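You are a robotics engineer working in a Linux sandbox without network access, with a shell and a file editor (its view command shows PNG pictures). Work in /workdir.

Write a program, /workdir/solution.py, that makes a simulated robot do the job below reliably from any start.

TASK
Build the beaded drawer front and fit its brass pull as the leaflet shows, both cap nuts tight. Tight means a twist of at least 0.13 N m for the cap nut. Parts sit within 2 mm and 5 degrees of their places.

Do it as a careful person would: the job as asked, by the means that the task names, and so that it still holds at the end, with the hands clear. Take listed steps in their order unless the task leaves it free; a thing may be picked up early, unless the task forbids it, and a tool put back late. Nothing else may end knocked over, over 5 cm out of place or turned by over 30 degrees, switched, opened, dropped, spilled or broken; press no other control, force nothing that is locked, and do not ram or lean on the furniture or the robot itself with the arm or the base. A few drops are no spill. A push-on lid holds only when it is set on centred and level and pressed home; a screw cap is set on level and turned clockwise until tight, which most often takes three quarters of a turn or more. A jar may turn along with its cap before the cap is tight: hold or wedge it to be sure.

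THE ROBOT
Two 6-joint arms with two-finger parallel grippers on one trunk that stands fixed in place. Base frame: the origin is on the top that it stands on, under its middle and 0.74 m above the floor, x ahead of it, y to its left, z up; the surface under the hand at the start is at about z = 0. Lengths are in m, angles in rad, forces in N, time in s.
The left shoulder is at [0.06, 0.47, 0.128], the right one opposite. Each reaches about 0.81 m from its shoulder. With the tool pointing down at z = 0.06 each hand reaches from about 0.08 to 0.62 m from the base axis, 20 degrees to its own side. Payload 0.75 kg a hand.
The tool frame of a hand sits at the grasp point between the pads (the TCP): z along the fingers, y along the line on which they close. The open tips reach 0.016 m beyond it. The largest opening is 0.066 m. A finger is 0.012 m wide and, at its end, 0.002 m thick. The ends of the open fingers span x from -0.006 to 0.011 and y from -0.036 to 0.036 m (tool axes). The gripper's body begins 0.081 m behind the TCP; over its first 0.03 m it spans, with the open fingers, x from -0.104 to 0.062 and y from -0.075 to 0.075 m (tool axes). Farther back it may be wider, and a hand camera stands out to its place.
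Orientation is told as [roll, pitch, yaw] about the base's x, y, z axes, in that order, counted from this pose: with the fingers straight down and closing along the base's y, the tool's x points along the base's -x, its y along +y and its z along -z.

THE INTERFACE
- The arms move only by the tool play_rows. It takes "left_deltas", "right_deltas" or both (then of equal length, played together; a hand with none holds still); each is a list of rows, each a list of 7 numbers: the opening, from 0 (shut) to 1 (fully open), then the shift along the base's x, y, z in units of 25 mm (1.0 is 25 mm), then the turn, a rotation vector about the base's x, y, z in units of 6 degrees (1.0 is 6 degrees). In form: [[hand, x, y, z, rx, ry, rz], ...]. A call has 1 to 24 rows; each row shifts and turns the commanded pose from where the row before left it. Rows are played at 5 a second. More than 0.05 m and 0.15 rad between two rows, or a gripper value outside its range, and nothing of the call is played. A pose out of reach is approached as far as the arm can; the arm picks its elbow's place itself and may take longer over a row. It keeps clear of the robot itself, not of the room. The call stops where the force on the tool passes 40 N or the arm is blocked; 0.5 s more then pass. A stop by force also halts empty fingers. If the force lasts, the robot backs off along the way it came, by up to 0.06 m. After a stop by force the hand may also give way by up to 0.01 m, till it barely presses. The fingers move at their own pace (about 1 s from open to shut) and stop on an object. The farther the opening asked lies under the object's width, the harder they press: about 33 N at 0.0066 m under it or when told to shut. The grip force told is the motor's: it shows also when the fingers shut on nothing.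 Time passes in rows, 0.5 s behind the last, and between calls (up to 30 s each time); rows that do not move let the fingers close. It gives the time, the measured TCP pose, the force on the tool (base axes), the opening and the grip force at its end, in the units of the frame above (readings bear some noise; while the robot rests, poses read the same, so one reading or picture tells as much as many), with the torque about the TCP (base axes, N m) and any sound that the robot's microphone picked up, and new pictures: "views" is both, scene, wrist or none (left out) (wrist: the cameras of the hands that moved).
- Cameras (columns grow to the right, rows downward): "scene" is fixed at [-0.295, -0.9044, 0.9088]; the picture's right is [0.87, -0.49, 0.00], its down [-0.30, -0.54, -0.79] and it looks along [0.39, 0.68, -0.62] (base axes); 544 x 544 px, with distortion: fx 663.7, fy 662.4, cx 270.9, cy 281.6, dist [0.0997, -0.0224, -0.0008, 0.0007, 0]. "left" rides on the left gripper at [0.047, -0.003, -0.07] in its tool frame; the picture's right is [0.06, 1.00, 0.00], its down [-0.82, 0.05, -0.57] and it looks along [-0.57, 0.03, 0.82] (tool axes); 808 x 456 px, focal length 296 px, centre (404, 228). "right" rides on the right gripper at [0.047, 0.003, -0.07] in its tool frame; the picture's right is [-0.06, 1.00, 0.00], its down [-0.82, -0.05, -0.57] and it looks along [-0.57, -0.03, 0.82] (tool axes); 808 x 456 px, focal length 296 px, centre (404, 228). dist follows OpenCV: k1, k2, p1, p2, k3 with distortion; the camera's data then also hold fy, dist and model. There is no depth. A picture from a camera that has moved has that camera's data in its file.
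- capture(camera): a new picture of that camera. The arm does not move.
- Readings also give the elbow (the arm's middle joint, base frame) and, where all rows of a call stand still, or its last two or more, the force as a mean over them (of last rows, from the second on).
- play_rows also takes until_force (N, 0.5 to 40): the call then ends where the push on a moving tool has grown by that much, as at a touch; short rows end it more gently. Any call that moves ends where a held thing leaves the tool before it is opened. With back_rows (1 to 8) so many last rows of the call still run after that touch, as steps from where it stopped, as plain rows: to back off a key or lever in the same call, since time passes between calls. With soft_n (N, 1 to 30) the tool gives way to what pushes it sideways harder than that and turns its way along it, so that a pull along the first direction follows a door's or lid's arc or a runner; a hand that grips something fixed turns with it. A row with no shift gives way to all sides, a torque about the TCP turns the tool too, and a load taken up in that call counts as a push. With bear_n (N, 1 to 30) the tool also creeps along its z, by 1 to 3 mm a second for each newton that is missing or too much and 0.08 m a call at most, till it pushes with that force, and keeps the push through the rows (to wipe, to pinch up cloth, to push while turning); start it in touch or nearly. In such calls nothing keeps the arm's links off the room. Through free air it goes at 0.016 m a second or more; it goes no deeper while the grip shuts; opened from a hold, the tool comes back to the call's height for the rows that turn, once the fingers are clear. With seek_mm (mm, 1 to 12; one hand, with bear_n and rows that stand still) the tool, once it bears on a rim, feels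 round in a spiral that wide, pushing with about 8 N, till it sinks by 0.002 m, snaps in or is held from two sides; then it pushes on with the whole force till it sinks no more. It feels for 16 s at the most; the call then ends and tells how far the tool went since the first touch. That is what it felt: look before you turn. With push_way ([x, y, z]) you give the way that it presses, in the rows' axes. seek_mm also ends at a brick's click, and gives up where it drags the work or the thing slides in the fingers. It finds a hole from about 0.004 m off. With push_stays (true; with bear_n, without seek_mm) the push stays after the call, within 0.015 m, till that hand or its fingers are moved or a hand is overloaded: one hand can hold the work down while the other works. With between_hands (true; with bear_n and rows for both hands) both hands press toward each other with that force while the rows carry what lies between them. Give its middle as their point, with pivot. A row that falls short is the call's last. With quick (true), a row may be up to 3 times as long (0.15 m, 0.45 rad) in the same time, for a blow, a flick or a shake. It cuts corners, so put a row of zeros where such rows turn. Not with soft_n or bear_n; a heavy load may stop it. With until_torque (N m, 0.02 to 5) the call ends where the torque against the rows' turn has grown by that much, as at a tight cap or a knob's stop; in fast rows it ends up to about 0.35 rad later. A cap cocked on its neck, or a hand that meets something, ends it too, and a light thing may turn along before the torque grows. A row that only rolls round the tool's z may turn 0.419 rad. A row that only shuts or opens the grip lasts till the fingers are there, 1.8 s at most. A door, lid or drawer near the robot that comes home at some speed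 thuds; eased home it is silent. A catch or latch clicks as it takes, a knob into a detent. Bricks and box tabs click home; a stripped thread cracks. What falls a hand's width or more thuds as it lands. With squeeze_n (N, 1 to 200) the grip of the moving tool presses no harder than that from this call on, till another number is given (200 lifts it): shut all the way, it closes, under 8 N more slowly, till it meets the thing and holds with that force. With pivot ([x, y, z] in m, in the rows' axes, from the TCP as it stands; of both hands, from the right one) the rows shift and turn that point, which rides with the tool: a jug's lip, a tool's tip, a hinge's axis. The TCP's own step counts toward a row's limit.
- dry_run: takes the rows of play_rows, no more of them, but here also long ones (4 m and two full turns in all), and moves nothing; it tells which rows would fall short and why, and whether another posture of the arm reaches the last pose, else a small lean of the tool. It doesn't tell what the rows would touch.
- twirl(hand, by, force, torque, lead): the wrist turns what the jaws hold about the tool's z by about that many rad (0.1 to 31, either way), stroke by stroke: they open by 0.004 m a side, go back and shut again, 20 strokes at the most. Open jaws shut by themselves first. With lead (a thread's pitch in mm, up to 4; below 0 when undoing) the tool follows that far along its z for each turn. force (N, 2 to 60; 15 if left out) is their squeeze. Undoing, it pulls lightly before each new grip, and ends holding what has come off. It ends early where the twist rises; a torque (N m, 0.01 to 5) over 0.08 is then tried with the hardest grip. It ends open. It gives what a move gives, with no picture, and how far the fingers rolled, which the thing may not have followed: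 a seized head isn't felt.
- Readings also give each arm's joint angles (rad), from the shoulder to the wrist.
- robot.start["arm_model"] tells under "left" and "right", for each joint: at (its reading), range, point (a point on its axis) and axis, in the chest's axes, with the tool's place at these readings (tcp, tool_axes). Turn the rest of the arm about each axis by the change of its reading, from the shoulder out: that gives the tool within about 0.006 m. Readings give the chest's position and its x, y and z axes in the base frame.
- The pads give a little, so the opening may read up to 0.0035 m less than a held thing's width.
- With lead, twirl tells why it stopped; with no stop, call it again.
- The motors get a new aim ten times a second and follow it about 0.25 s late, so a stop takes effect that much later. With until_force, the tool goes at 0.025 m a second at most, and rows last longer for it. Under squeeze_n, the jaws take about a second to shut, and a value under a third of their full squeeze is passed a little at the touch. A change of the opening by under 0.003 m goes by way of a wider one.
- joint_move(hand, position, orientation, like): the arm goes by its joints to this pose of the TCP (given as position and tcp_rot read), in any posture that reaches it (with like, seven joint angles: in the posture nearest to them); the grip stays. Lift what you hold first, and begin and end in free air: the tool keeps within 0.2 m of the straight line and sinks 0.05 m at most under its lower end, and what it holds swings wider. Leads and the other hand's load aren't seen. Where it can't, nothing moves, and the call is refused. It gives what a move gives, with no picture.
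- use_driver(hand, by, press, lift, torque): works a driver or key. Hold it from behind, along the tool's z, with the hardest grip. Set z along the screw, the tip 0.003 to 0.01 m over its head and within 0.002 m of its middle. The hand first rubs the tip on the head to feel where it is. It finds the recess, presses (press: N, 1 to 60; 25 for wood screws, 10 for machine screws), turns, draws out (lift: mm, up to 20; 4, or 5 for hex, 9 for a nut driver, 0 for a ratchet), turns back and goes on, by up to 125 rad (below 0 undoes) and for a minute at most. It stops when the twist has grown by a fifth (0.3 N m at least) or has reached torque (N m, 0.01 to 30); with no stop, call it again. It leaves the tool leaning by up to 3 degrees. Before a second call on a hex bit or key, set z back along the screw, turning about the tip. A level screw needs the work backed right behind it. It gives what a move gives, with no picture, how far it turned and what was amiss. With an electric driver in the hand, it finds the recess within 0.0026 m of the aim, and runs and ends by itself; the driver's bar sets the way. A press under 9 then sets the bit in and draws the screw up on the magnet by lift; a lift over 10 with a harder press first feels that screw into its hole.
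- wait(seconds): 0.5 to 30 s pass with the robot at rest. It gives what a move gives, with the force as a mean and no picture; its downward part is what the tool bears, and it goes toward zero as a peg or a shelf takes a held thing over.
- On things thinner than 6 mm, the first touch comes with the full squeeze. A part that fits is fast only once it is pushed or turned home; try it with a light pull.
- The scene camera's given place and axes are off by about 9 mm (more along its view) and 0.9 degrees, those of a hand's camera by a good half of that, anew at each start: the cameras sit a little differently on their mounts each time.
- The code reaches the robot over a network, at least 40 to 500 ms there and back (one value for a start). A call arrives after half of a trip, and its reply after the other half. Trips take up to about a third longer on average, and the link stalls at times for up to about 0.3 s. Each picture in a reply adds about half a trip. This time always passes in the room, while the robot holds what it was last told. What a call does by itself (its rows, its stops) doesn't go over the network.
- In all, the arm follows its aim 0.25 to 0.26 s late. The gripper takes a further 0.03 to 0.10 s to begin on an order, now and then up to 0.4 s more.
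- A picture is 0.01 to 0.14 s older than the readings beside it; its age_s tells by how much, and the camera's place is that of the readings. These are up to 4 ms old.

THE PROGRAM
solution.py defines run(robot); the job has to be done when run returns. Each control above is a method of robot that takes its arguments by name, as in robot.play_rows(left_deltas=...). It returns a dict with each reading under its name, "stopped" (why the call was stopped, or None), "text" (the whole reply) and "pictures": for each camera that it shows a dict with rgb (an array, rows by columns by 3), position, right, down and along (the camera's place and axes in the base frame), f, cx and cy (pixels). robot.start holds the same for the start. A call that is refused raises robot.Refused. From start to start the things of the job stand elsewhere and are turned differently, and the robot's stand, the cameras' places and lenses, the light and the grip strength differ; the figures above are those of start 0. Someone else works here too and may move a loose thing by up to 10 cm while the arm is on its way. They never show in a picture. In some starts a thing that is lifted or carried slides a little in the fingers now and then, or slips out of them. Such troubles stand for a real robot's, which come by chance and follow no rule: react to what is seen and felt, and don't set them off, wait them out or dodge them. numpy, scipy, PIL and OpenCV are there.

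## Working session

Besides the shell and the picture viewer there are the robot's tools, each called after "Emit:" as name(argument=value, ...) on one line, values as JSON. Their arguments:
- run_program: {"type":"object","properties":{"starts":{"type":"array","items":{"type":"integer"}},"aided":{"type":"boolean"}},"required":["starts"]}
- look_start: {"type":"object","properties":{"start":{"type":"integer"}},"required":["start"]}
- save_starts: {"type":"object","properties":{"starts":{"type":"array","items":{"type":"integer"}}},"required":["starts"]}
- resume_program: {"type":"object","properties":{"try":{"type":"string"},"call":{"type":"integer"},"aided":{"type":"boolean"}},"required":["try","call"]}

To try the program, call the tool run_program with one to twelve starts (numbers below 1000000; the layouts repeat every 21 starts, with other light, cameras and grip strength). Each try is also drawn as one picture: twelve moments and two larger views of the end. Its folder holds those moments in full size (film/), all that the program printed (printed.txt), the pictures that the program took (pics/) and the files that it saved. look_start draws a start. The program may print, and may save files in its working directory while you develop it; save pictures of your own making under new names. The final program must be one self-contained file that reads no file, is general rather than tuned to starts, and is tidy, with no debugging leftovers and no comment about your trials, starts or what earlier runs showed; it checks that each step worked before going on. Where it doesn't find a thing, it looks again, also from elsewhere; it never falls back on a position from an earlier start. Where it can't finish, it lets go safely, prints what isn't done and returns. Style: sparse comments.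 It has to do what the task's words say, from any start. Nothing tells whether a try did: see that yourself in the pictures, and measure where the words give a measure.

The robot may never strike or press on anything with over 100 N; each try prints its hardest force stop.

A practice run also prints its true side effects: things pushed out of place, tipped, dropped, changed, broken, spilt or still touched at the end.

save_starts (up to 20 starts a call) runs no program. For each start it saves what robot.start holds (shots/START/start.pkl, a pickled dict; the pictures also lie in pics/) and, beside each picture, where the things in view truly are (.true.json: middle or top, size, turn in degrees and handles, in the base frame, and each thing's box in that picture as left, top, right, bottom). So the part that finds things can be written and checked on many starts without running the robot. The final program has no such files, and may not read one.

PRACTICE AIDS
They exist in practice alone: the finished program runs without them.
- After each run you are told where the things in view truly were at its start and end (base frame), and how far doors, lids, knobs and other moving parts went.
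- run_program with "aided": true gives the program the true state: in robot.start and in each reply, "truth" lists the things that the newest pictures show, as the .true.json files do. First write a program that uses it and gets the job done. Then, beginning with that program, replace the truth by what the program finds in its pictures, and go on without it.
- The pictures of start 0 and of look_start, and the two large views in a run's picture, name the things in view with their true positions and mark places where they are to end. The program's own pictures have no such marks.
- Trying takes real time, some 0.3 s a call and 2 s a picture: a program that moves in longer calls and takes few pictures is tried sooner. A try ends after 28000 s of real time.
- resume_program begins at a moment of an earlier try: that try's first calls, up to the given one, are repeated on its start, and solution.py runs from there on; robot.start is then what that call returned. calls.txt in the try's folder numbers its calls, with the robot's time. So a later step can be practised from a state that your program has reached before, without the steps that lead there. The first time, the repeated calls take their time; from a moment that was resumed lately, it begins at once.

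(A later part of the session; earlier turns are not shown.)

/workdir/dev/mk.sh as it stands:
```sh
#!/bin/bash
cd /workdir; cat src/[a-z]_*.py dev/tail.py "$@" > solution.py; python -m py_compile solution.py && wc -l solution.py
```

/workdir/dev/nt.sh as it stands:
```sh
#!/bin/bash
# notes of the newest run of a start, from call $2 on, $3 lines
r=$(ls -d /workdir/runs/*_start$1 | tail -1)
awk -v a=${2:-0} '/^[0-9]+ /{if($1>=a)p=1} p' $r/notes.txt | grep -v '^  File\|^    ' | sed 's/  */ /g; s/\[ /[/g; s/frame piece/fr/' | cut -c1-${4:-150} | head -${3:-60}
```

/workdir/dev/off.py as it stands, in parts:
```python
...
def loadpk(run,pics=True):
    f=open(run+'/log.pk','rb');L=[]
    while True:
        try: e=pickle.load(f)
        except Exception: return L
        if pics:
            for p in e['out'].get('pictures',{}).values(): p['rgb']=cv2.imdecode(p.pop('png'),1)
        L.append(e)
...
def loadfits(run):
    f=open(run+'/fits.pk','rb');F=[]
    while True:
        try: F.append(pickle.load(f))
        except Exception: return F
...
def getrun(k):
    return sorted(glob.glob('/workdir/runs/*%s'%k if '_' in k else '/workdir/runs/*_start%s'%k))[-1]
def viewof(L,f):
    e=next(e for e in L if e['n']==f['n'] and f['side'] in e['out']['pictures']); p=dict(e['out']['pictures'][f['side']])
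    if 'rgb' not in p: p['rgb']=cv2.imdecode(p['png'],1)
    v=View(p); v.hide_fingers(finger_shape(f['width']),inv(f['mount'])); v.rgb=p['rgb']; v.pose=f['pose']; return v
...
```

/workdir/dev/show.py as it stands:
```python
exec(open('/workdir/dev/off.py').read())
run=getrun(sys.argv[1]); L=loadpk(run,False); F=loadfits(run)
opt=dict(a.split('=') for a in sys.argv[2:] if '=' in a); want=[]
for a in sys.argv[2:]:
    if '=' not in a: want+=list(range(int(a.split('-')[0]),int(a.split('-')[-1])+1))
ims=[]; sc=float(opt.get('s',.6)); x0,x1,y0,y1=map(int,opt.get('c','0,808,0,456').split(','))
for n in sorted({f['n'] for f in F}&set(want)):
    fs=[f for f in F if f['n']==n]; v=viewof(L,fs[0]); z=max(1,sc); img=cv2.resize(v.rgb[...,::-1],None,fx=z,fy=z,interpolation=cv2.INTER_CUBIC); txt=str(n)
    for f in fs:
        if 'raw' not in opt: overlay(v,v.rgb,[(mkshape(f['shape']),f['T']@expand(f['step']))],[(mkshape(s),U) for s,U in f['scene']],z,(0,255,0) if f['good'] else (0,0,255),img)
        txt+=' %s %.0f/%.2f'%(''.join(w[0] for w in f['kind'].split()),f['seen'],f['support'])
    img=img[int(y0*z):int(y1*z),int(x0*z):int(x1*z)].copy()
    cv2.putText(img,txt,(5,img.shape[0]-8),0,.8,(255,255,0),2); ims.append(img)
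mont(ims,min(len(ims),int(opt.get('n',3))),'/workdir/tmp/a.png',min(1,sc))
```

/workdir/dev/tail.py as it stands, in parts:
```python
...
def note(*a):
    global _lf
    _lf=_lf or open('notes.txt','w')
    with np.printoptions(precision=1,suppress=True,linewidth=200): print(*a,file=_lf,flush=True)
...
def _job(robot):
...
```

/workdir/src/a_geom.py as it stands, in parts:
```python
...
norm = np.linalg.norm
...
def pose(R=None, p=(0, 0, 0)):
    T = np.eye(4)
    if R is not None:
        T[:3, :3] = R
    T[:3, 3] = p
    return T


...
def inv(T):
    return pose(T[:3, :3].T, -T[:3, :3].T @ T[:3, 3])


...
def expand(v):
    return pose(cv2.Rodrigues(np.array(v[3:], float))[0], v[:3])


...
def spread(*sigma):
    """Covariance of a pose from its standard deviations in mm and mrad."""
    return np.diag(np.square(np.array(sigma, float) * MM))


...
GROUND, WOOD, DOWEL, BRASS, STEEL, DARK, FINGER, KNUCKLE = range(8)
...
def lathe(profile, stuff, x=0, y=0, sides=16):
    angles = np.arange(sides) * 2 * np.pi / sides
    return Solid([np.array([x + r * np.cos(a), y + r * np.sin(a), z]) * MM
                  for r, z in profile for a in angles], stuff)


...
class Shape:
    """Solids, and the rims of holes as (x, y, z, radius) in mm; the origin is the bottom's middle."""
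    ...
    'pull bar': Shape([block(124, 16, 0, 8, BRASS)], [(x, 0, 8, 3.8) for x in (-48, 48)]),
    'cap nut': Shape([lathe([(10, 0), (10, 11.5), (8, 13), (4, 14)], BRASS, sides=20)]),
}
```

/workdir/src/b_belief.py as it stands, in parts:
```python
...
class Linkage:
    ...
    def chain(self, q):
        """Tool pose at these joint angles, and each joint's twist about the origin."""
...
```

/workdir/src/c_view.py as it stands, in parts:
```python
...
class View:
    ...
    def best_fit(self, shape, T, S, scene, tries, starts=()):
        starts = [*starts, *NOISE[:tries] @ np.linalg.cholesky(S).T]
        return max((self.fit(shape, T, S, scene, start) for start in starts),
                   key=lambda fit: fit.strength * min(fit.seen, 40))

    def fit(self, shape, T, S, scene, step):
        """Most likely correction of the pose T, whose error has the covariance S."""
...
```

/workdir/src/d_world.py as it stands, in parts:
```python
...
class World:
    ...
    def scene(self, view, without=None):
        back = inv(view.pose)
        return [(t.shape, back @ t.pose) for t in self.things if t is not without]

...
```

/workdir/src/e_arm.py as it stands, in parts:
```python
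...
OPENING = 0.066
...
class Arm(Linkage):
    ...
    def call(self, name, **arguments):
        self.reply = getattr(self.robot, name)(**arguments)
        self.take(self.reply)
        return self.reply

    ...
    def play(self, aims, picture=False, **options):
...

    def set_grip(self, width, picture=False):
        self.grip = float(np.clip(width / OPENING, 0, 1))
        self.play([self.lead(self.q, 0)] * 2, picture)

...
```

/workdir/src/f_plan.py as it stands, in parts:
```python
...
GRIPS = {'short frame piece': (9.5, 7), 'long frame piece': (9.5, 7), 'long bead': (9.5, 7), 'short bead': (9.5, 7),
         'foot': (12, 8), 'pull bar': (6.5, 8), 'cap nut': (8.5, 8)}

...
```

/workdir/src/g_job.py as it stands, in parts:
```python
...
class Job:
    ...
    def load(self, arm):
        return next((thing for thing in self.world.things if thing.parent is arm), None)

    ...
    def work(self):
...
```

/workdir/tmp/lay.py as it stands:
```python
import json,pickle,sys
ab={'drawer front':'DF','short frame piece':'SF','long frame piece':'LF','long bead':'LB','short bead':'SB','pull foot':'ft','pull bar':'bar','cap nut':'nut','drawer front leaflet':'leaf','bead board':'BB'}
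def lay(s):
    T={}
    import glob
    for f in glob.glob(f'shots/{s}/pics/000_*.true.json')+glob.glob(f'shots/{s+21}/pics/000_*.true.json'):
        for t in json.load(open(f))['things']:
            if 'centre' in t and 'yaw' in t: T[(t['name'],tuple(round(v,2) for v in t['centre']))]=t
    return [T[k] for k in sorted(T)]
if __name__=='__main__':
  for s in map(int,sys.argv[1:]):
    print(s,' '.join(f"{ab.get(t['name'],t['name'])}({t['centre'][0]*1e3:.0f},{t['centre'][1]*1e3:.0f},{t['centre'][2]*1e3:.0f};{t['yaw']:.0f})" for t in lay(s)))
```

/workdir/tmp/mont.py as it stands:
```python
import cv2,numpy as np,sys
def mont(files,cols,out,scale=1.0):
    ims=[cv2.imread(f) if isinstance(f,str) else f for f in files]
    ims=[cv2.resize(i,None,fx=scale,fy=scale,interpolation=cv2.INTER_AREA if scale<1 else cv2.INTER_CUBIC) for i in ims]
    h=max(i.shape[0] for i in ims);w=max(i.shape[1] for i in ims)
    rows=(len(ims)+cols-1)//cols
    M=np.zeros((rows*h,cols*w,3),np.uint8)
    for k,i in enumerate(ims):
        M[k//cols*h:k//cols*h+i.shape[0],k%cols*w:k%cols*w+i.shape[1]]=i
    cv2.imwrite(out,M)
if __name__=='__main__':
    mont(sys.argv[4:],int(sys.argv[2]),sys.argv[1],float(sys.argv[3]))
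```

View /workdir/runs/014_start8/film.png

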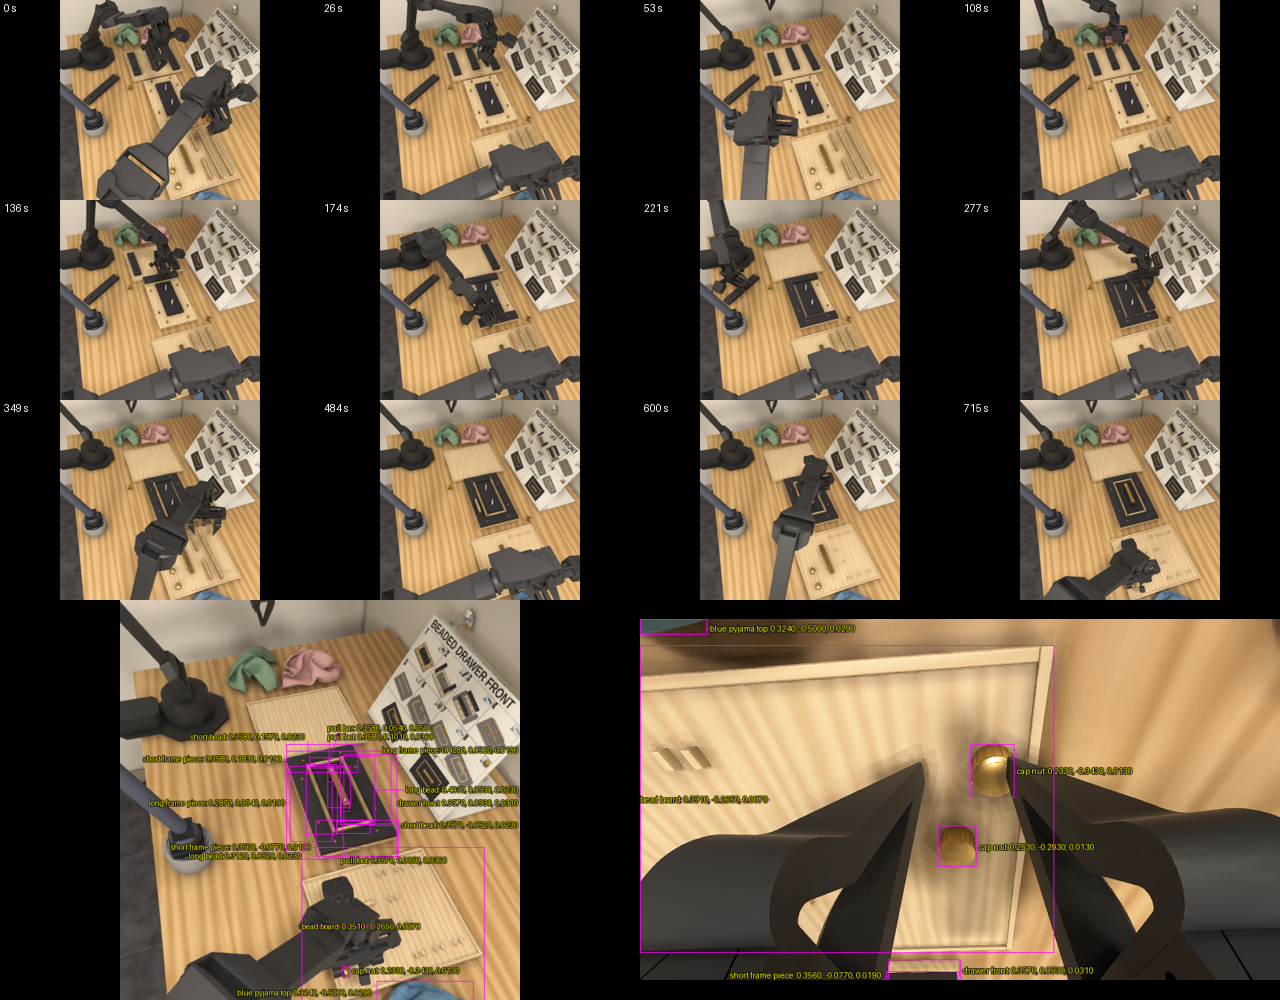

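```bash
cd /workdir; export OMP_NUM_THREADS=1; python dev/show.py 8 300-343 s=1 n=4 c=254,554,80,380; python - <<'E'
exec(open('/workdir/dev/off.py').read())
L=loadpk(getrun('8'),False)
for e in L:
    if 303<=e['n']<=322: print(e['n'],e['name'],np.array(e['out']['right_position'])*1e3,round(e['out']['right_grip_width']*1e3,1),e['out']['right_grasp_force'],e['out'].get('sound'))
E
```

```text
303 play_rows [ 248.2 -355.3   57.8] 36.1 0.1 None
304 play_rows [ 247.8 -356.2   36.1] 36.1 0.0 None
305 play_rows [ 247.4 -357.5   34.7] 36.1 0.1 None
306 play_rows [ 247.5 -357.4   35. ] 36.1 0.1 None
307 play_rows [ 248.9 -356.8   35.4] 36.1 0.1 None
308 play_rows [ 249.3 -356.7   35.2] 36.1 0.1 None
309 play_rows [ 250.  -356.1   36.8] 0.4 25.8 None
310 play_rows [ 250.8 -355.6   37.1] 35.8 0.1 None
311 play_rows [ 251.2 -355.3   37.2] 35.8 0.1 None
312 play_rows [ 251.9 -354.1   58.4] 35.8 0.1 None
313 play_rows [ 253.6 -351.6  106.2] 35.8 0.1 None
314 joint_move [ 256.2 -350.3  106.1] 35.8 0.0 None
315 play_rows [ 250.5 -354.7  104.2] 66.1 0.0 None
316 play_rows [ 249.6 -356.    52.4] 36.1 0.1 None
317 play_rows [ 249.  -357.8   31.7] 36.1 0.1 None
318 play_rows [ 250.7 -356.8   35.6] 36.1 0.1 None
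319 play_rows [ 251.2 -356.1   36.7] 0.0 25.9 None
320 play_rows [ 252.6 -356.6   36.7] 35.8 0.1 None
321 play_rows [ 252.7 -356.6   36.8] 35.8 0.1 None
322 play_rows [ 253.3 -355.5   56.1] 36.3 0.1 None
```

View /workdir/tmp/a.png

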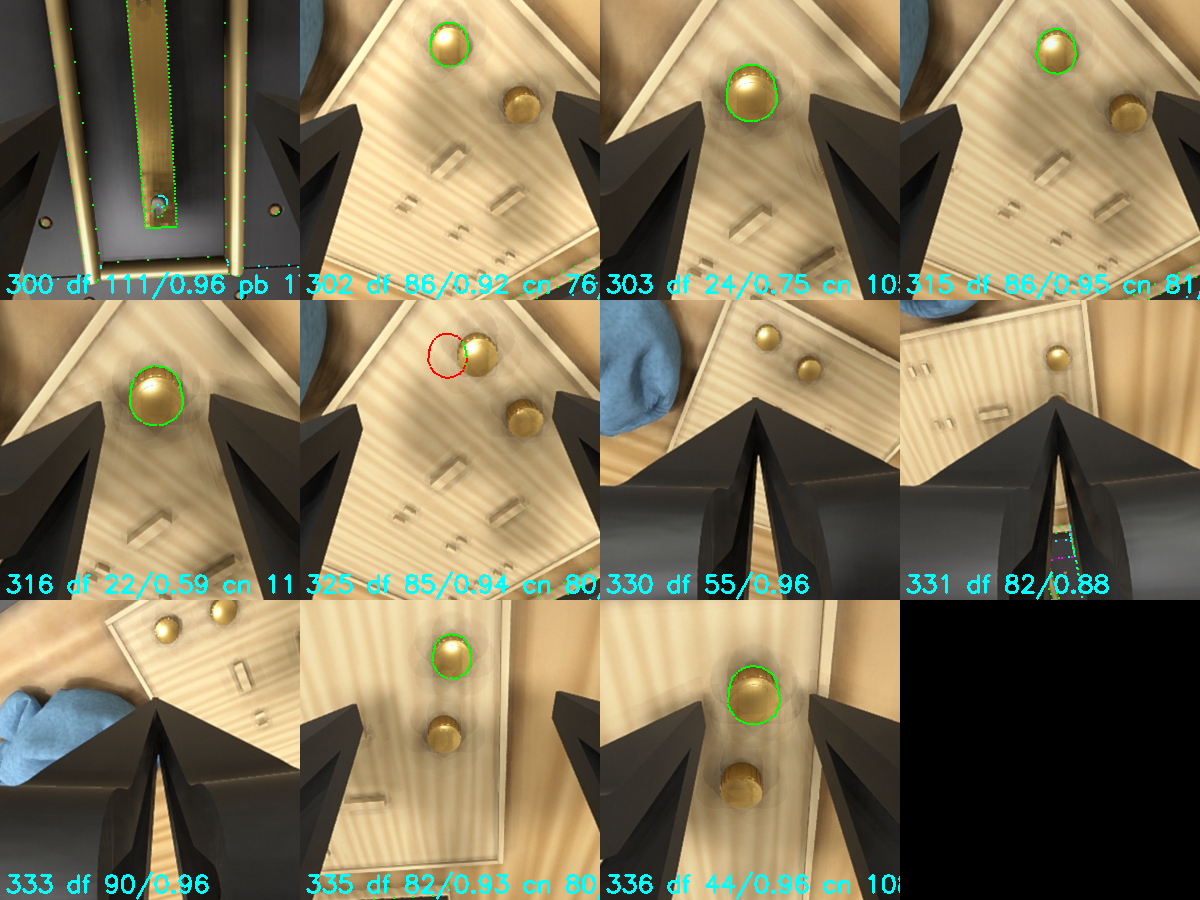

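```bash
cd /workdir; export OMP_NUM_THREADS=1; python - <<'E'
import json,glob
T=json.load(open(sorted(glob.glob('shots/8/pics/*scene.true.json'))[0]))
T=T['things'] if isinstance(T,dict) else T
for t in T:
    if t['name'] in('cap nut','pull foot','pull bar','bead board'): print(t)
E
python dev/show.py 8 303 316 336 s=4 n=3 c=354,454,120,230 raw=1; cp tmp/a.png tmp/b.png;python dev/show.py 8 303 316 336 s=4 n=3 c=354,454,120,230; python -c "
import cv2,numpy as np
cv2.imwrite('tmp/a.png',np.vstack([cv2.imread('tmp/b.png'),cv2.imread('tmp/a.png')]))"; ls runs/014_start8/film
```

```text
{'name': 'pull foot', 'centre': [0.195, 0.182, 0.01], 'size': [0.016, 0.016, 0.02], 'yaw': 149.0, 'tilt': 0, 'foot_top_z': [0.0, 0.02], 'box': [185, 230, 196, 245]}
{'name': 'pull foot', 'centre': [0.489, -0.112, 0.01], 'size': [0.016, 0.016, 0.02], 'yaw': 124.0, 'tilt': 0, 'foot_top_z': [0.0, 0.02], 'box': [396, 314, 409, 332]}
{'name': 'pull bar', 'centre': [0.321, -0.265, 0.017], 'size': [0.124, 0.016, 0.008], 'yaw': -90.0, 'tilt': 0, 'foot_top_z': [0.013, 0.021], 'box': [323, 392, 366, 475]}
{'name': 'cap nut', 'centre': [0.253, -0.293, 0.013], 'size': [0.021, 0.021, 0.014], 'yaw': -90.0, 'tilt': 0, 'foot_top_z': [0.006, 0.021], 'box': [298, 455, 314, 473]}
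{'name': 'cap nut', 'centre': [0.253, -0.353, 0.013], 'size': [0.021, 0.021, 0.014], 'yaw': -90.0, 'tilt': 0, 'foot_top_z': [0.006, 0.021], 'box': [313, 497, 330, 517]}
{'name': 'bead board', 'centre': [0.351, -0.265, 0.007], 'size': [0.25, 0.28, 0.013], 'yaw': -90.0, 'tilt': 0, 'foot_top_z': [0.0, 0.013], 'box': [247, 337, 495, 550]}
00_0s.png
01_26s.png
02_53s.png
03_108s.png
04_136s.png
05_174s.png
06_221s.png
07_277s.png
08_349s.png
09_484s.png
10_600s.png
11_715s.png
```

View /workdir/tmp/a.png

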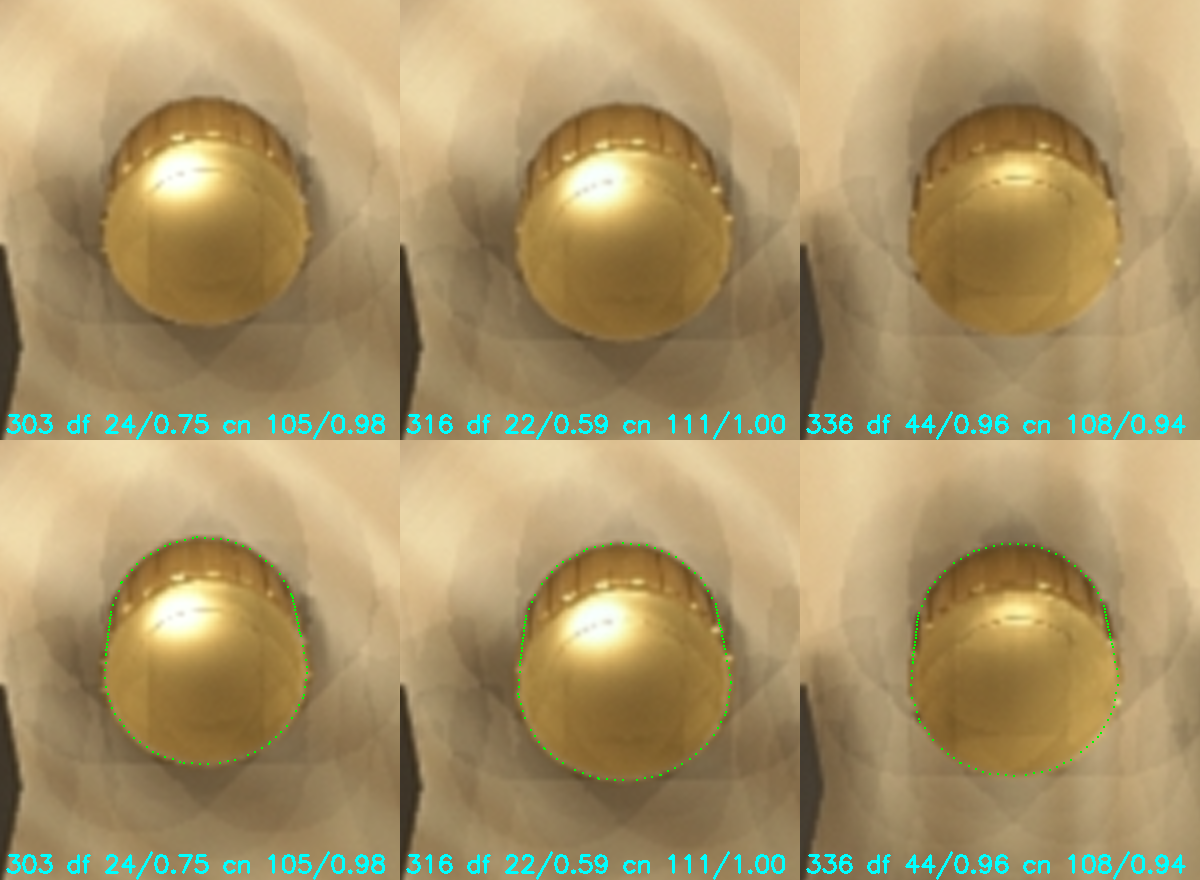

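```bash
cd /workdir; export OMP_NUM_THREADS=1; cat > tmp/t7.py <<'E'
exec(open('/workdir/dev/off.py').read())
run=getrun('014_start8'); L=loadpk(run,False); F=[f for f in loadfits(run) if f['kind']=='cap nut' and f['good']]
V=[viewof(L,f) for f in F]
for r,h in[(10,11.5),(10.2,11.5),(10.4,11.5),(10.5,11.5),(10.5,12.5),(10.5,10.5)]:
    sh=Shape([lathe([(r,0),(r,h),(8,13.3),(4,14.3)],BRASS,sides=24)]); sh.swell=.01; o=[]
    for f,v in zip(F,V):
        T=f['T']@expand(f['step']); fit=v.best_fit(sh,T,spread(10,10,10,3,3,3),[],1); T=T@expand(fit.step)
        o.append((v.pose@T)[2,3]*1e3)
    print(r,h,np.array(o))
print([ (f['n'],round(norm(f['T'][:3,3])*1e3)) for f in F])
E
python tmp/t7.py
```

```text
10 11.5 [18.4 14.1 17.7 14.1 18.1 13.9]
10.2 11.5 [15.2 12.2 15.1 12.4 15.9 12.1]
10.4 11.5 [12.8 10.3 12.6 10.6 12.4 10.3]
10.5 11.5 [11.2  9.4 11.2  9.7 11.7  9.4]
10.5 12.5 [9.3 7.3 8.8 7.6 9.3 7.2]
10.5 10.5 [13.2 11.4 13.1 11.6 13.3 11.6]
[(302, 182), (303, 128), (315, 172), (316, 122), (335, 176), (336, 125)]
```

```bash
cd /workdir; sed -i "s/lathe(\[(10, 0), (10, 11.5), (8, 13), (4, 14)\], BRASS, sides=20)/lathe([(10.5, 0), (10.5, 12.7), (5, 14.3)], BRASS, sides=24)/" src/a_geom.py; sed -i "s/'cap nut': (8.5, 8)/'cap nut': (9.5, 8)/" src/f_plan.py; cat > dev/r3.py <<'E'
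def run(robot):
    job=_job(robot)
    try: job.work()
    except Exception as e:
        note(_tb.format_exc()); print('FAIL',repr(e)[:100])
E
dev/mk.sh dev/r1.py; head -5 runs/014_start8/calls.txt; sed -n 298,304p runs/014_start8/calls.txt | cut -c1-200; ls runs/014_start8/ck
```

```text
1523 solution.py
1 3.0 s joint_move
2 4.4 s joint_move
3 6.0 s play_rows
4 9.8 s play_rows
5 12.3 s play_rows
298 637.6 s play_rows
299 639.0 s play_rows
300 640.2 s play_rows
301 646.0 s play_rows
302 651.3 s play_rows
303 653.4 s play_rows
304 655.3 s play_rows
126_290.70.pk
147_337.70.pk
183_406.70.pk
202_447.70.pk
217_477.50.pk
241_523.00.pk
260_558.70.pk
278_599.60.pk
300_640.20.pk
314_665.40.pk
324_677.60.pk
329_683.20.pk
```

Emit:
resume_program(try="014_start8", call=300)

```text
start 8: the program ran to its end; ended at 913 s after 93 calls; force stops 0; side effects: pull nut is still touched; pull bar is still touched; picture: runs/015_start8/film.png
truly, at the start (base frame, m): drawer front middle [0.356, 0.052, 0.031], turned -91.0 degrees; short frame piece middle [0.255, 0.345, 0.013], turned -90.0 degrees; long frame piece middle [0.059, 0.215, 0.007], turned 38.0 degrees; long bead middle [0.459, -0.264, 0.017], turned -90.0 degrees; short bead middle [0.378, -0.204, 0.017], turned -90.0 degrees; pull foot middle [0.195, 0.182, 0.01], turned 149.0 degrees; short frame piece middle [0.363, 0.358, 0.013], turned 89.0 degrees; long frame piece middle [0.465, 0.345, 0.013], turned -90.0 degrees; long bead middle [0.419, -0.264, 0.017], turned -90.0 degrees; short bead middle [0.379, -0.324, 0.017], turned -90.0 degrees; pull foot middle [0.489, -0.112, 0.01], turned 124.0 degrees; pull bar middle [0.321, -0.265, 0.017], turned -90.0 degrees; cap nut middle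 [0.253, -0.293, 0.013], turned -90.0 degrees; cap nut middle [0.253, -0.353, 0.013], turned -90.0 degrees; bead board middle [0.351, -0.265, 0.007], turned -90.0 degrees; blue pyjama top middle [0.324, -0.5, 0.029]
truly, at the end (base frame, m): drawer front middle [0.336, 0.074, 0.062], turned -128.0 degrees; short frame piece middle [0.26, -0.025, 0.023], turned 143.0 degrees; long frame piece middle [0.393, 0.033, 0.05], turned -128.0 degrees; long bead middle [0.3, 0.102, 0.055], turned -128.0 degrees; short bead middle [0.275, -0.008, 0.032], turned -37.0 degrees; pull foot middle [0.364, 0.11, 0.077], turned -39.0 degrees; short frame piece middle [0.415, 0.177, 0.078], turned 142.0 degrees; long frame piece middle [0.282, 0.119, 0.051], turned -128.0 degrees; long bead middle [0.374, 0.048, 0.055], turned 52.0 degrees; short bead middle [0.4, 0.156, 0.077], turned -38.0 degrees; pull foot middle [0.318, 0.049, 0.059], turned 129.0 degrees; pull bar middle [0.334, 0.07, 0.079], turned 53.0 degrees; cap nut middle [0.36, 0.105, 0.108], turned 126.0 degrees; cap nut middle [0.303, 0.03, 0.088], turned 105.0 degrees; blue pyjama top middle [0.324, -0.5, 0.029]; frame board middle [0.361, 0.352, 0.005], turned -91.0 degrees
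FAIL Trouble('lost sight')
```

```bash
cd /workdir; dev/nt.sh 8 0 70 520
```

```text
300 t 640 cpu 1 -----
300 pick cap nut right cost 1.0 [258.3 -351. 7.3] tilt 0 x -3
 grasp [-0. 0. 0.3 -0.1 2.3 0. ]
310 put True [355.3 7.1 54.3] w 20.2
 look 0.92 0.93 [-0.6 0. -0.7 2.5 -3.3 0.8]
 hover [-1.5 0.5 1.2 4.3 6.8 1.2] sd [0.3 0.2 0.4 7.8 6.4 9.9]
 first [-1.8 0.6 1.3 4.1 8.8 0.9]
322 STOP twirl the arm has no room for the strokes
 twirl 80.48545174906033 the arm has no room for the strokes t_ft_force: [5.0, 7.7, 2.2]
right_ft_torque: [-0.07, 0.04, 0.32]
right_grip_width: 0.0204
right_grasp_force: 12.3
right_joint angles: [0.977, 0.822, 0.0, 0.782, 0.07, 1.571, 2.985]
right_elbow: [0.2075, -0.2546, 0.289]
chest position: [0.0001, 0.0001, 0.128]
chest axes: [[1.0, 0.0, 0.0], [0.0, 1.0, 0.0], [0.0, 0.0, 1.0]]
fingers rolled: 0.035
strokes: 3
stopped: the arm has no room for the strokes
 placed True [-47.6 -0.1 60.3 -12.3 13.6 2624.8]
325 t 722 cpu 2 -----
325 pick cap nut right cost 4.3 [257.2 -290.6 7.6] tilt 10 x -3
 grasp [-1. 0. 2.3 2.2 -7.3 -0.1]
334 put False [285.5 14.7 26.3] w 19.6
 look 0.99 0.91 [-0.5 -0. 0.7 -0. -11. -0.6]
347 t 759 cpu 3 -----
347 pick cap nut left cost 0.1 [287.2 19.7 27.5] tilt 0 x -3
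 grasp [1. 0. 1. -2.1 8.9 -0.2]
355 put True [354.8 103.2 54.3] w 19.6
 look 0.93 0.64 [-0.7 0.1 -0.1 5.2 41.5 0.5]
 hover [-0.7 0.1 0.7 1.2 5.9 -0.5] sd [0.2 0.2 0.3 9.7 6.3 9.9]
 first [-1. -0.5 -1.1 -5.5 1.5 0.2]
365 STOP twirl the twist at the wrist rose to the torque asked for
 twirl 58.55142087455898 the twist at the wrist rose to the torque asked for 0.24]
right_ft_torque: [-0.01, -0.02, -0.06]
right_grip_width: 0.0656
right_grasp_force: 0.3
right_joint angles: [-0.056, -0.45, 0.0, 1.885, 0.073, 1.716, -0.136]
right_elbow: [-0.0182, -0.4652, 0.4239]
chest position: [0.0001, 0.0001, 0.128]
chest axes: [[1.0, 0.0, 0.0], [0.0, 1.0, 0.0], [0.0, 0.0, 1.0]]
fingers rolled: 0.524
strokes: 3
stopped: the twist at the wrist rose to the torque asked for
367 STOP play_rows stopped in row 4 (left hand): the held thing left the tool; the commanded pose is now the measured one
367 TROUBLE stopped in row 4 (left hand): the held thing left the tool; the commanded pose is now the measured one
371 t 872 cpu 4 -----
371 pick cap nut left cost 0.1 [353.4 101.4 38.8] tilt 0 x -3
 grasp [0.3 0. 0.3 -2.3 -6.2 -0.3]
380 put True [354.7 103.3 54.3] w 17.6
 look 0.62 0.16 [3.2 -0.1 1.8 -1.3 28.8 -0.3]
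382 TROUBLE lost sight
386 t 897 cpu 5 -----
386 put True [354.7 103.3 54.3] w 17.1
 look 0.56 0.08 [0.5 -0.2 5.9 -0.3 8.1 -0.7]
388 TROUBLE lost sight
392 t 909 cpu 5 -----
392 put True [354.7 103.3 54.3] w 17.1
 look 0.65 0.11 [-0.8 -0.2 9.2 -2.2 24.6 -0.3]
393 TROUBLE lost sight
Traceback (most recent call last):
<run_path>.Trouble: lost sight
```

```bash
cd /workdir; export OMP_NUM_THREADS=1; python - <<'E'
exec(open('/workdir/dev/off.py').read())
L=loadpk(getrun('8'),False)
for e in L:
    h='right' if e['n']<345 else 'left'
    o=e['out']
    if 319<=e['n']<=325 or 361<=e['n']<=371: print(e['n'],e['name'],o['t'],np.array(o[h+'_position'])*1e3,np.array(o[h+'_tcp_rot'])*57.3,round(o[h+'_grip_width']*1e3,1),o[h+'_grasp_force'],o[h+'_ft_force'],o[h+'_ft_torque'],o[h+'_joint angles'][-1],o.get('sound'))
    if e['name']=='twirl': print([ (k,v) for k,v in o.items() if not k.startswith(('left','right','chest','text','pic'))])
E
python dev/show.py 8 318-325 360-376 s=1 n=4 c=254,554,80,380
```

```text
319 play_rows 680.2 [359.4  -2.1  82.7] [ -3.7   0.7 -85.4] 20.1 33.0 [0.3, -0.3, -5.7] [0.11, -0.01, 0.01] 2.47 None
320 play_rows 681.1 [359.8  -1.5  86.6] [ -3.3   1.2 -85.4] 20.1 32.5 [12.6, 19.5, 0.6] [-0.04, 0.1, 0.05] 2.47 None
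321 play_rows 682.9 [359.9  -1.2  83.7] [ -3.3   1.3 -85.5] 20.1 32.4 [-0.6, 0.4, 2.4] [-0.15, -0.05, 0.02] 2.47 None
322 twirl 718.7 [358.3  -3.5  79.7] [  -4.2   -1.3 -115.1] 20.4 12.3 [5.0, 7.7, 2.2] [-0.07, 0.04, 0.32] 2.985 None
[('stopped', 'the arm has no room for the strokes'), ('t', 718.7), ('fingers rolled', 0.035), ('strokes', 3)]
323 play_rows 719.9 [358.4  -3.6  79.6] [  -4.2   -1.3 -115.1] 31.4 0.1 [5.7, 7.3, 1.4] [-0.06, 0.08, 0.28] 2.985 None
324 play_rows 721.2 [357.6  -3.9 101.9] [  -4.3   -1.5 -114.7] 31.4 0.1 [-10.4, -15.6, -3.6] [0.09, -0.04, 0.32] 2.985 None
325 play_rows 722.4 [357.7  -3.6 105. ] [  -4.3   -1.4 -114.7] 66.1 0.0 [-11.4, -15.5, -4.2] [0.14, -0.02, 0.29] 2.985 None
361 play_rows 798.7 [352.1  92.1  88.8] [   2.     5.4 -177.4] 19.6 33.1 [1.0, 0.2, 3.8] [0.11, 0.11, -0.07] -2.138 None
362 play_rows 799.9 [352.9  91.8  87.8] [   2.     5.6 -177.5] 19.6 32.6 [-0.5, 1.7, 2.8] [0.07, 0.14, -0.01] -2.138 None
363 play_rows 800.9 [352.8  91.8  86.8] [   1.9    5.6 -177.5] 19.6 33.0 [-2.0, 2.2, 2.0] [-0.04, -0.04, -0.01] -2.138 None
364 play_rows 802.6 [353.2  92.3  81.9] [   1.5    5.3 -177.5] 19.6 33.0 [-1.1, 2.5, 6.1] [0.15, 0.11, 0.02] -2.138 None
365 twirl 865.1 [351.7  88.4  59. ] [ -4.3   2.6 130.2] 65.6 0.0 [-1.1, -2.4, 1.7] [0.0, 0.11, 0.49] -3.026 None
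[('stopped', 'the twist at the wrist rose to the torque asked for'), ('t', 865.1), ('fingers rolled', 0.524), ('strokes', 3)]
366 play_rows 866.5 [351.7  88.5  58.9] [ -4.3   2.6 130.2] 31.7 3.2 [-2.1, -0.9, 2.6] [0.04, 0.06, 0.4] -3.026 None
367 play_rows 868.1 [351.2  88.2  77.2] [ -4.1   2.6 131.7] 30.3 0.0 [-0.5, -1.6, 1.0] [0.12, 0.04, 0.07] -3.005 None
368 play_rows 869.0 [351.2  88.2  77.1] [ -4.1   2.6 131.7] 30.3 0.1 [1.0, -1.2, 0.5] [0.15, 0.03, 0.05] -3.005 None
369 play_rows 870.4 [351.1  88.9  92.5] [ -4.2   2.3 133.1] 30.3 0.1 [-0.1, 0.2, -4.9] [-0.11, -0.12, -0.05] -2.985 None
370 play_rows 871.4 [350.8  89.2 104.3] [ -4.2   2.1 133.3] 30.3 0.0 [1.0, -0.3, -4.8] [-0.07, -0.07, -0.04] -2.985 None
371 joint_move 872.1 [351.   89.  105.1] [ -4.2   2.2 133.3] 30.3 0.0 [-4.2, 5.4, -2.2] [-0.09, 0.04, 0.0] -2.985 None
```

View /workdir/tmp/a.png

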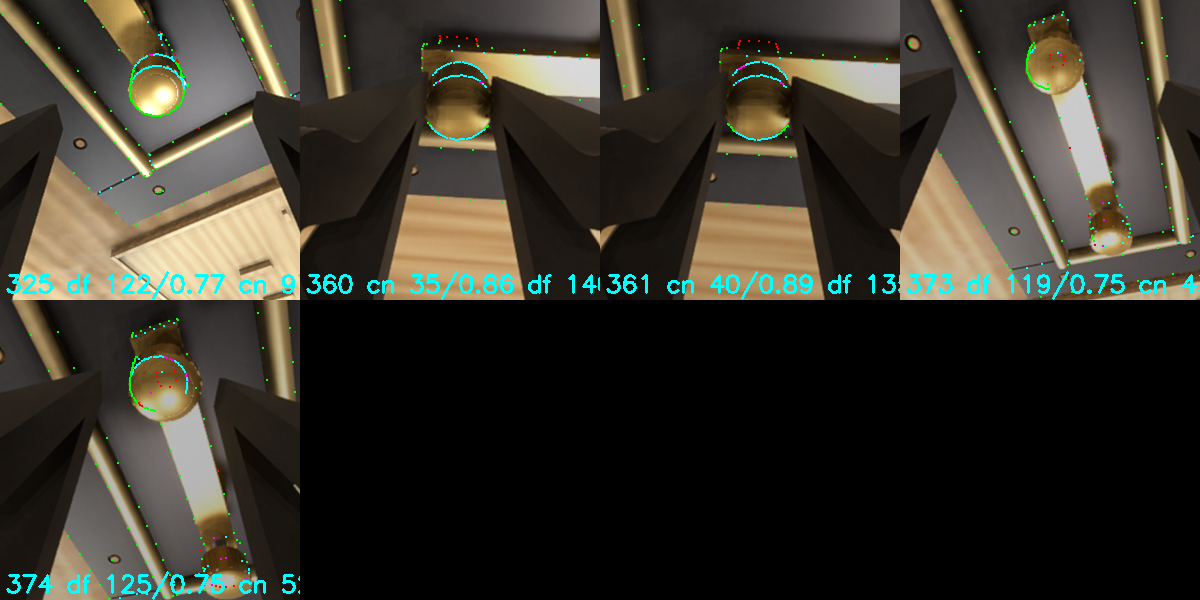

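```bash
cd /workdir; python - <<'E'
import re
s=open('src/e_arm.py').read()
s=s.replace('''    def set_grip(''','''    def roll(self, angle, pace=0.4, **options):
        """Turns the last joint alone to this angle; tells whether something stopped it."""
        change = angle - self.aim[5]
        count = 1 + int(abs(change) / pace)
        axis = self.chain(self.aim)[0][:3, 2]
        rows = [[self.grip, 0, 0, 0, *(axis * change / count / np.radians(6)).tolist()]] * count
        stopped = self.call('play_rows', views='none', **{self.side + '_deltas': rows}, **options)['stopped']
        self.aim = np.r_[self.aim[:5], self.q[5] if stopped else angle]
        return stopped

    def set_grip(''')
open('src/e_arm.py','w').write(s)
E
cat > dev/r3.py <<'E'
def _screw(self,arm,part):
    def st(tag):
        r=arm.reply; note(arm.robot.n,tag,'q6 %.3f aim %.3f'%(arm.q[5],arm.aim[5]),'tq',r[arm.side+'_ft_torque'][2],'F',r[arm.side+'_ft_force'][2],'w %.1f'%(arm.width*1e3),(inv(self.world.front.pose)@arm.pose)[:3,3]*1e3,r.get('sound'))
    def tr():
        arm.play([arm.aim],True); T=arm.reply['truth']; T=T['things'] if isinstance(T,dict) else T
        note('   TRUE',[(t['name'][:3],t['centre'],t['yaw'],t['tilt'],t['foot_top_z']) for t in T if t['name'] in('cap nut','drawer front') and abs(t['centre'][1])<.15])
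    st('on'); tr()
    for k in range(14):
        s=arm.roll(2.7,.4,until_torque=.08); st('turn')
        if s: break
        tr()
        arm.grip=.03/OPENING; arm.play([arm.aim]); st('open')
        arm.roll(-2.7); 
        p=arm.pose[:3,3]
        arm.grip=0; arm.play([arm.aim]); st('shut')
    tr()
    for k in range(8):
        arm.roll(arm.aim[5]+.03,.01); st('slow')
    tr()
    raise SystemExit
Job.screw=_screw
def run(robot):
    job=_job(robot)
    try: job.work()
    except SystemExit: pass
    except Exception as e:
        note(_tb.format_exc()); print('FAIL',repr(e)[:100])
E
dev/mk.sh dev/r3.py
```

```text
1555 solution.py
```

Emit:
resume_program(try="014_start8", call=300, aided=true)

```text
start 8: the program ran to its end; ended at 771 s after 67 calls; force stops 0; side effects: pull nut is still touched; picture: runs/016_start8/film.png
truly, at the start (base frame, m): drawer front middle [0.356, 0.052, 0.031], turned -91.0 degrees; short frame piece middle [0.255, 0.345, 0.013], turned -90.0 degrees; long frame piece middle [0.059, 0.215, 0.007], turned 38.0 degrees; long bead middle [0.459, -0.264, 0.017], turned -90.0 degrees; short bead middle [0.378, -0.204, 0.017], turned -90.0 degrees; pull foot middle [0.195, 0.182, 0.01], turned 149.0 degrees; short frame piece middle [0.363, 0.358, 0.013], turned 89.0 degrees; long frame piece middle [0.465, 0.345, 0.013], turned -90.0 degrees; long bead middle [0.419, -0.264, 0.017], turned -90.0 degrees; short bead middle [0.379, -0.324, 0.017], turned -90.0 degrees; pull foot middle [0.489, -0.112, 0.01], turned 124.0 degrees; pull bar middle [0.321, -0.265, 0.017], turned -90.0 degrees; cap nut middle [0.253, -0.293, 0.013], turned -90.0 degrees; cap nut middle [0.253, -0.353, 0.013], turned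 -90.0 degrees; bead board middle [0.351, -0.265, 0.007], turned -90.0 degrees; blue pyjama top middle [0.324, -0.5, 0.029]
truly, at the end (base frame, m): drawer front middle [0.356, 0.053, 0.031], turned -91.0 degrees; short frame piece middle [0.354, -0.077, 0.019], turned 179.0 degrees; long frame piece middle [0.426, 0.052, 0.019], turned -91.0 degrees; long bead middle [0.311, 0.053, 0.023], turned -91.0 degrees; short bead middle [0.355, -0.052, 0.023], turned -1.0 degrees; pull foot middle [0.357, 0.101, 0.036], turned -1.0 degrees; short frame piece middle [0.358, 0.183, 0.019], turned 179.0 degrees; long frame piece middle [0.286, 0.054, 0.019], turned -91.0 degrees; long bead middle [0.402, 0.053, 0.023], turned 89.0 degrees; short bead middle [0.358, 0.158, 0.023], turned -1.0 degrees; pull foot middle [0.356, 0.022, 0.034], turned 165.0 degrees; pull bar middle [0.356, 0.053, 0.048], turned 89.0 degrees; cap nut middle [0.253, -0.293, 0.013], turned -90.0 degrees; cap nut middle [0.355, 0.005, 0.061], turned -134.0 degrees; bead board middle [0.351, -0.265, 0.007], turned -90.0 degrees; fingertip towel middle [0.28, 0.61, 0.023]
```

```bash
cd /workdir; sed 's/  */ /g' runs/016_start8/notes.txt | cut -c1-220
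```

```text
resume /workdir/runs/015_start8/ck/300_639.70.pk 639.7
300 t 640 cpu 0 -----
300 pick cap nut right cost 1.0 [ 258.3 -351. 7.3] tilt 0 x -3
 grasp [ 0.8 -0. 0.1 -1.7 2.2 0.1]
310 put True [355.3 7.1 54.3] w 19.9
 look 0.97 0.70 [-0.1 0.1 -0.4 -2.6 -1.2 0.9]
 hover [-0.4 0.6 1.5 3.2 -0.6 2.3] sd [ 0.3 0.2 0.4 9.2 6.2 10. ]
 first [ 0.1 0.6 -1.1 0.1 0.1 1.1]
320 on q6 0.903 aim 0.905 tq -0.04 F 2.0 w 19.9 [-47.4 0.5 82.1] None
 TRUE [('dra', [0.357, 0.054, 0.031], -90.0, 0, [0.0, 0.062]), ('cap', [0.357, 0.006, 0.067], -134.0, 0, [0.06, 0.074])]
322 turn q6 2.690 aim 2.700 tq 0.15 F 7.1 w 19.9 [-46.1 0.1 82. ] None
 TRUE [('dra', [0.357, 0.054, 0.031], -90.0, 0, [0.0, 0.062]), ('cap', [0.357, 0.006, 0.067], 124.0, 0, [0.06, 0.074])]
324 open q6 2.695 aim 2.700 tq 0.14 F 3.1 w 30.2 [-46.7 0.1 79.5] None
326 shut q6 -2.692 aim -2.700 tq -0.13 F -0.3 w 19.4 [-46.6 0.1 77. ] None
327 turn q6 2.688 aim 2.700 tq 0.14 F -0.8 w 18.8 [-49.2 1.4 76.2] None
 TRUE [('dra', [0.356, 0.053, 0.031], -91.0, 0, [0.0, 0.062]), ('cap', [0.356, 0.005, 0.066], -171.0, 0, [0.059, 0.073])]
329 open q6 2.695 aim 2.700 tq 0.16 F -1.2 w 29.5 [-48.6 1.1 76.3] None
331 shut q6 -2.689 aim -2.700 tq -0.11 F 0.6 w 19.0 [-47. -0.6 76.6] None
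332 turn q6 2.693 aim 2.700 tq 0.12 F 0.3 w 18.5 [-45.8 0.7 75.5] None
 TRUE [('dra', [0.356, 0.053, 0.031], -91.0, 0, [0.0, 0.062]), ('cap', [0.356, 0.005, 0.065], -121.0, 0, [0.058, 0.072])]
334 open q6 2.697 aim 2.700 tq 0.1 F 1.7 w 29.7 [-47. -0.4 75.4] None
336 shut q6 -2.691 aim -2.700 tq -0.1 F 0.7 w 18.7 [-46.8 -0.3 74.7] None
337 turn q6 2.689 aim 2.700 tq 0.12 F -0.6 w 18.4 [-46.1 1.3 73.9] None
 TRUE [('dra', [0.356, 0.053, 0.031], -91.0, 0, [0.0, 0.062]), ('cap', [0.355, 0.005, 0.064], -77.0, 0, [0.057, 0.072])]
339 open q6 2.699 aim 2.700 tq 0.15 F 0.0 w 29.6 [-46.7 1.6 74.1] None
341 shut q6 -2.690 aim -2.700 tq -0.13 F -0.1 w 19.5 [-47. -0. 76.6] None
342 turn q6 2.687 aim 2.700 tq 0.11 F -1.1 w 19.5 [-45.4 1. 75.7] None
 TRUE [('dra', [0.356, 0.054, 0.031], -91.0, 0, [0.0, 0.062]), ('cap', [0.356, 0.006, 0.064], -25.0, 0, [0.056, 0.071])]
344 open q6 2.696 aim 2.700 tq 0.11 F -1.2 w 29.7 [-47. 1.7 75.8] None
346 shut q6 -2.686 aim -2.700 tq -0.14 F 4.8 w 19.7 [-46.4 -0.3 77. ] None
347 turn q6 2.687 aim 2.700 tq 0.13 F 1.7 w 19.7 [-45.4 0.7 76. ] None
 TRUE [('dra', [0.356, 0.054, 0.031], -91.0, 0, [0.0, 0.062]), ('cap', [0.356, 0.006, 0.063], 26.0, 0, [0.055, 0.07])]
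349 open q6 2.697 aim 2.700 tq 0.14 F -0.7 w 30.0 [-47.2 1.5 76.1] None
351 shut q6 -2.689 aim -2.700 tq -0.11 F 1.4 w 20.2 [-46.5 0.4 77.8] None
352 turn q6 2.686 aim 2.700 tq 0.14 F 5.6 w 20.2 [-45.8 0.9 77. ] None
 TRUE [('dra', [0.356, 0.054, 0.031], -91.0, 0, [0.0, 0.062]), ('cap', [0.356, 0.006, 0.062], 77.0, 0, [0.055, 0.069])]
354 open q6 2.693 aim 2.700 tq 0.14 F 1.6 w 29.9 [-46.6 0.8 76.9] None
356 shut q6 -2.692 aim -2.700 tq 0.0 F 0.3 w 20.0 [-47.1 1.2 75.3] None
357 STOP play_rows stopped in row 12 (right hand): the torque grew by the amount asked; the commanded pose is now the measured one
357 turn q6 1.492 aim 1.492 tq -0.21 F 2.8 w 20.0 [-48.3 0.4 74.1] None
 TRUE [('dra', [0.356, 0.053, 0.031], -91.0, 0, [0.0, 0.062]), ('cap', [0.355, 0.005, 0.061], -134.0, 0, [0.054, 0.068])]
359 slow q6 1.492 aim 1.522 tq 0.37 F 0.4 w 19.7 [-48.3 0.4 74.1] None
360 slow q6 1.519 aim 1.552 tq 0.36 F -0.8 w 19.8 [-48.4 0.5 74.1] None
361 slow q6 1.550 aim 1.582 tq 0.32 F -0.3 w 19.8 [-48.3 0.5 74.1] None
362 slow q6 1.579 aim 1.612 tq 0.35 F -0.7 w 20.0 [-48.3 0.5 74.1] None
363 slow q6 1.611 aim 1.642 tq 0.33 F -0.1 w 20.0 [-48.4 0.4 74.1] None
364 slow q6 1.642 aim 1.672 tq 0.29 F -0.5 w 20.0 [-48.4 0.4 74.1] None
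365 slow q6 1.673 aim 1.702 tq 0.28 F -0.7 w 20.0 [-48.5 0.5 74.1] None
366 slow q6 1.701 aim 1.732 tq 0.25 F -0.1 w 20.0 [-48.4 0.5 74.1] None
 TRUE [('dra', [0.356, 0.053, 0.031], -91.0, 0, [0.0, 0.062]), ('cap', [0.355, 0.005, 0.061], -134.0, 0, [0.054, 0.068])]
```

```bash
cd /workdir; export OMP_NUM_THREADS=1; python - <<'E'
exec(open('/workdir/dev/off.py').read())
L=loadpk(getrun('8'),False)
for e in L:
    T=e['out'].get('truth')
    if T:
        T=T['things'] if isinstance(T,dict) else T
        x=[(t['name'],t['centre'],t['yaw'],t['tilt']) for t in T if t['name'] in('pull foot','pull bar') and t['centre'][1]<.07]
        if e['out']['pictures'] and e['n']<325: print(e['n'],x)
E
```

```text
300 [('pull foot', [0.357, 0.022, 0.034], 166.0, 90), ('pull bar', [0.357, 0.054, 0.048], 90.0, 3)]
302 [('pull foot', [0.357, 0.022, 0.034], 166.0, 90), ('pull bar', [0.357, 0.054, 0.048], 90.0, 3)]
303 [('pull bar', [0.357, 0.054, 0.048], 90.0, 3)]
313 [('pull foot', [0.357, 0.022, 0.034], 166.0, 90), ('pull bar', [0.357, 0.054, 0.048], 90.0, 3)]
314 [('pull foot', [0.357, 0.022, 0.034], 166.0, 90), ('pull bar', [0.357, 0.054, 0.048], 90.0, 3)]
315 [('pull foot', [0.358, 0.023, 0.034], 166.0, 90), ('pull bar', [0.358, 0.054, 0.048], 90.0, 3)]
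321 [('pull foot', [0.358, 0.023, 0.034], 166.0, 90), ('pull bar', [0.358, 0.054, 0.048], 90.0, 3)]
323 [('pull foot', [0.358, 0.023, 0.034], 166.0, 90), ('pull bar', [0.358, 0.054, 0.048], 90.0, 3)]
```

```bash
cd /workdir; export OMP_NUM_THREADS=1; python dev/show.py 014_start8 147 183 202 241 s=2 n=2 c=254,554,20,270
```

```text
(no output)
```

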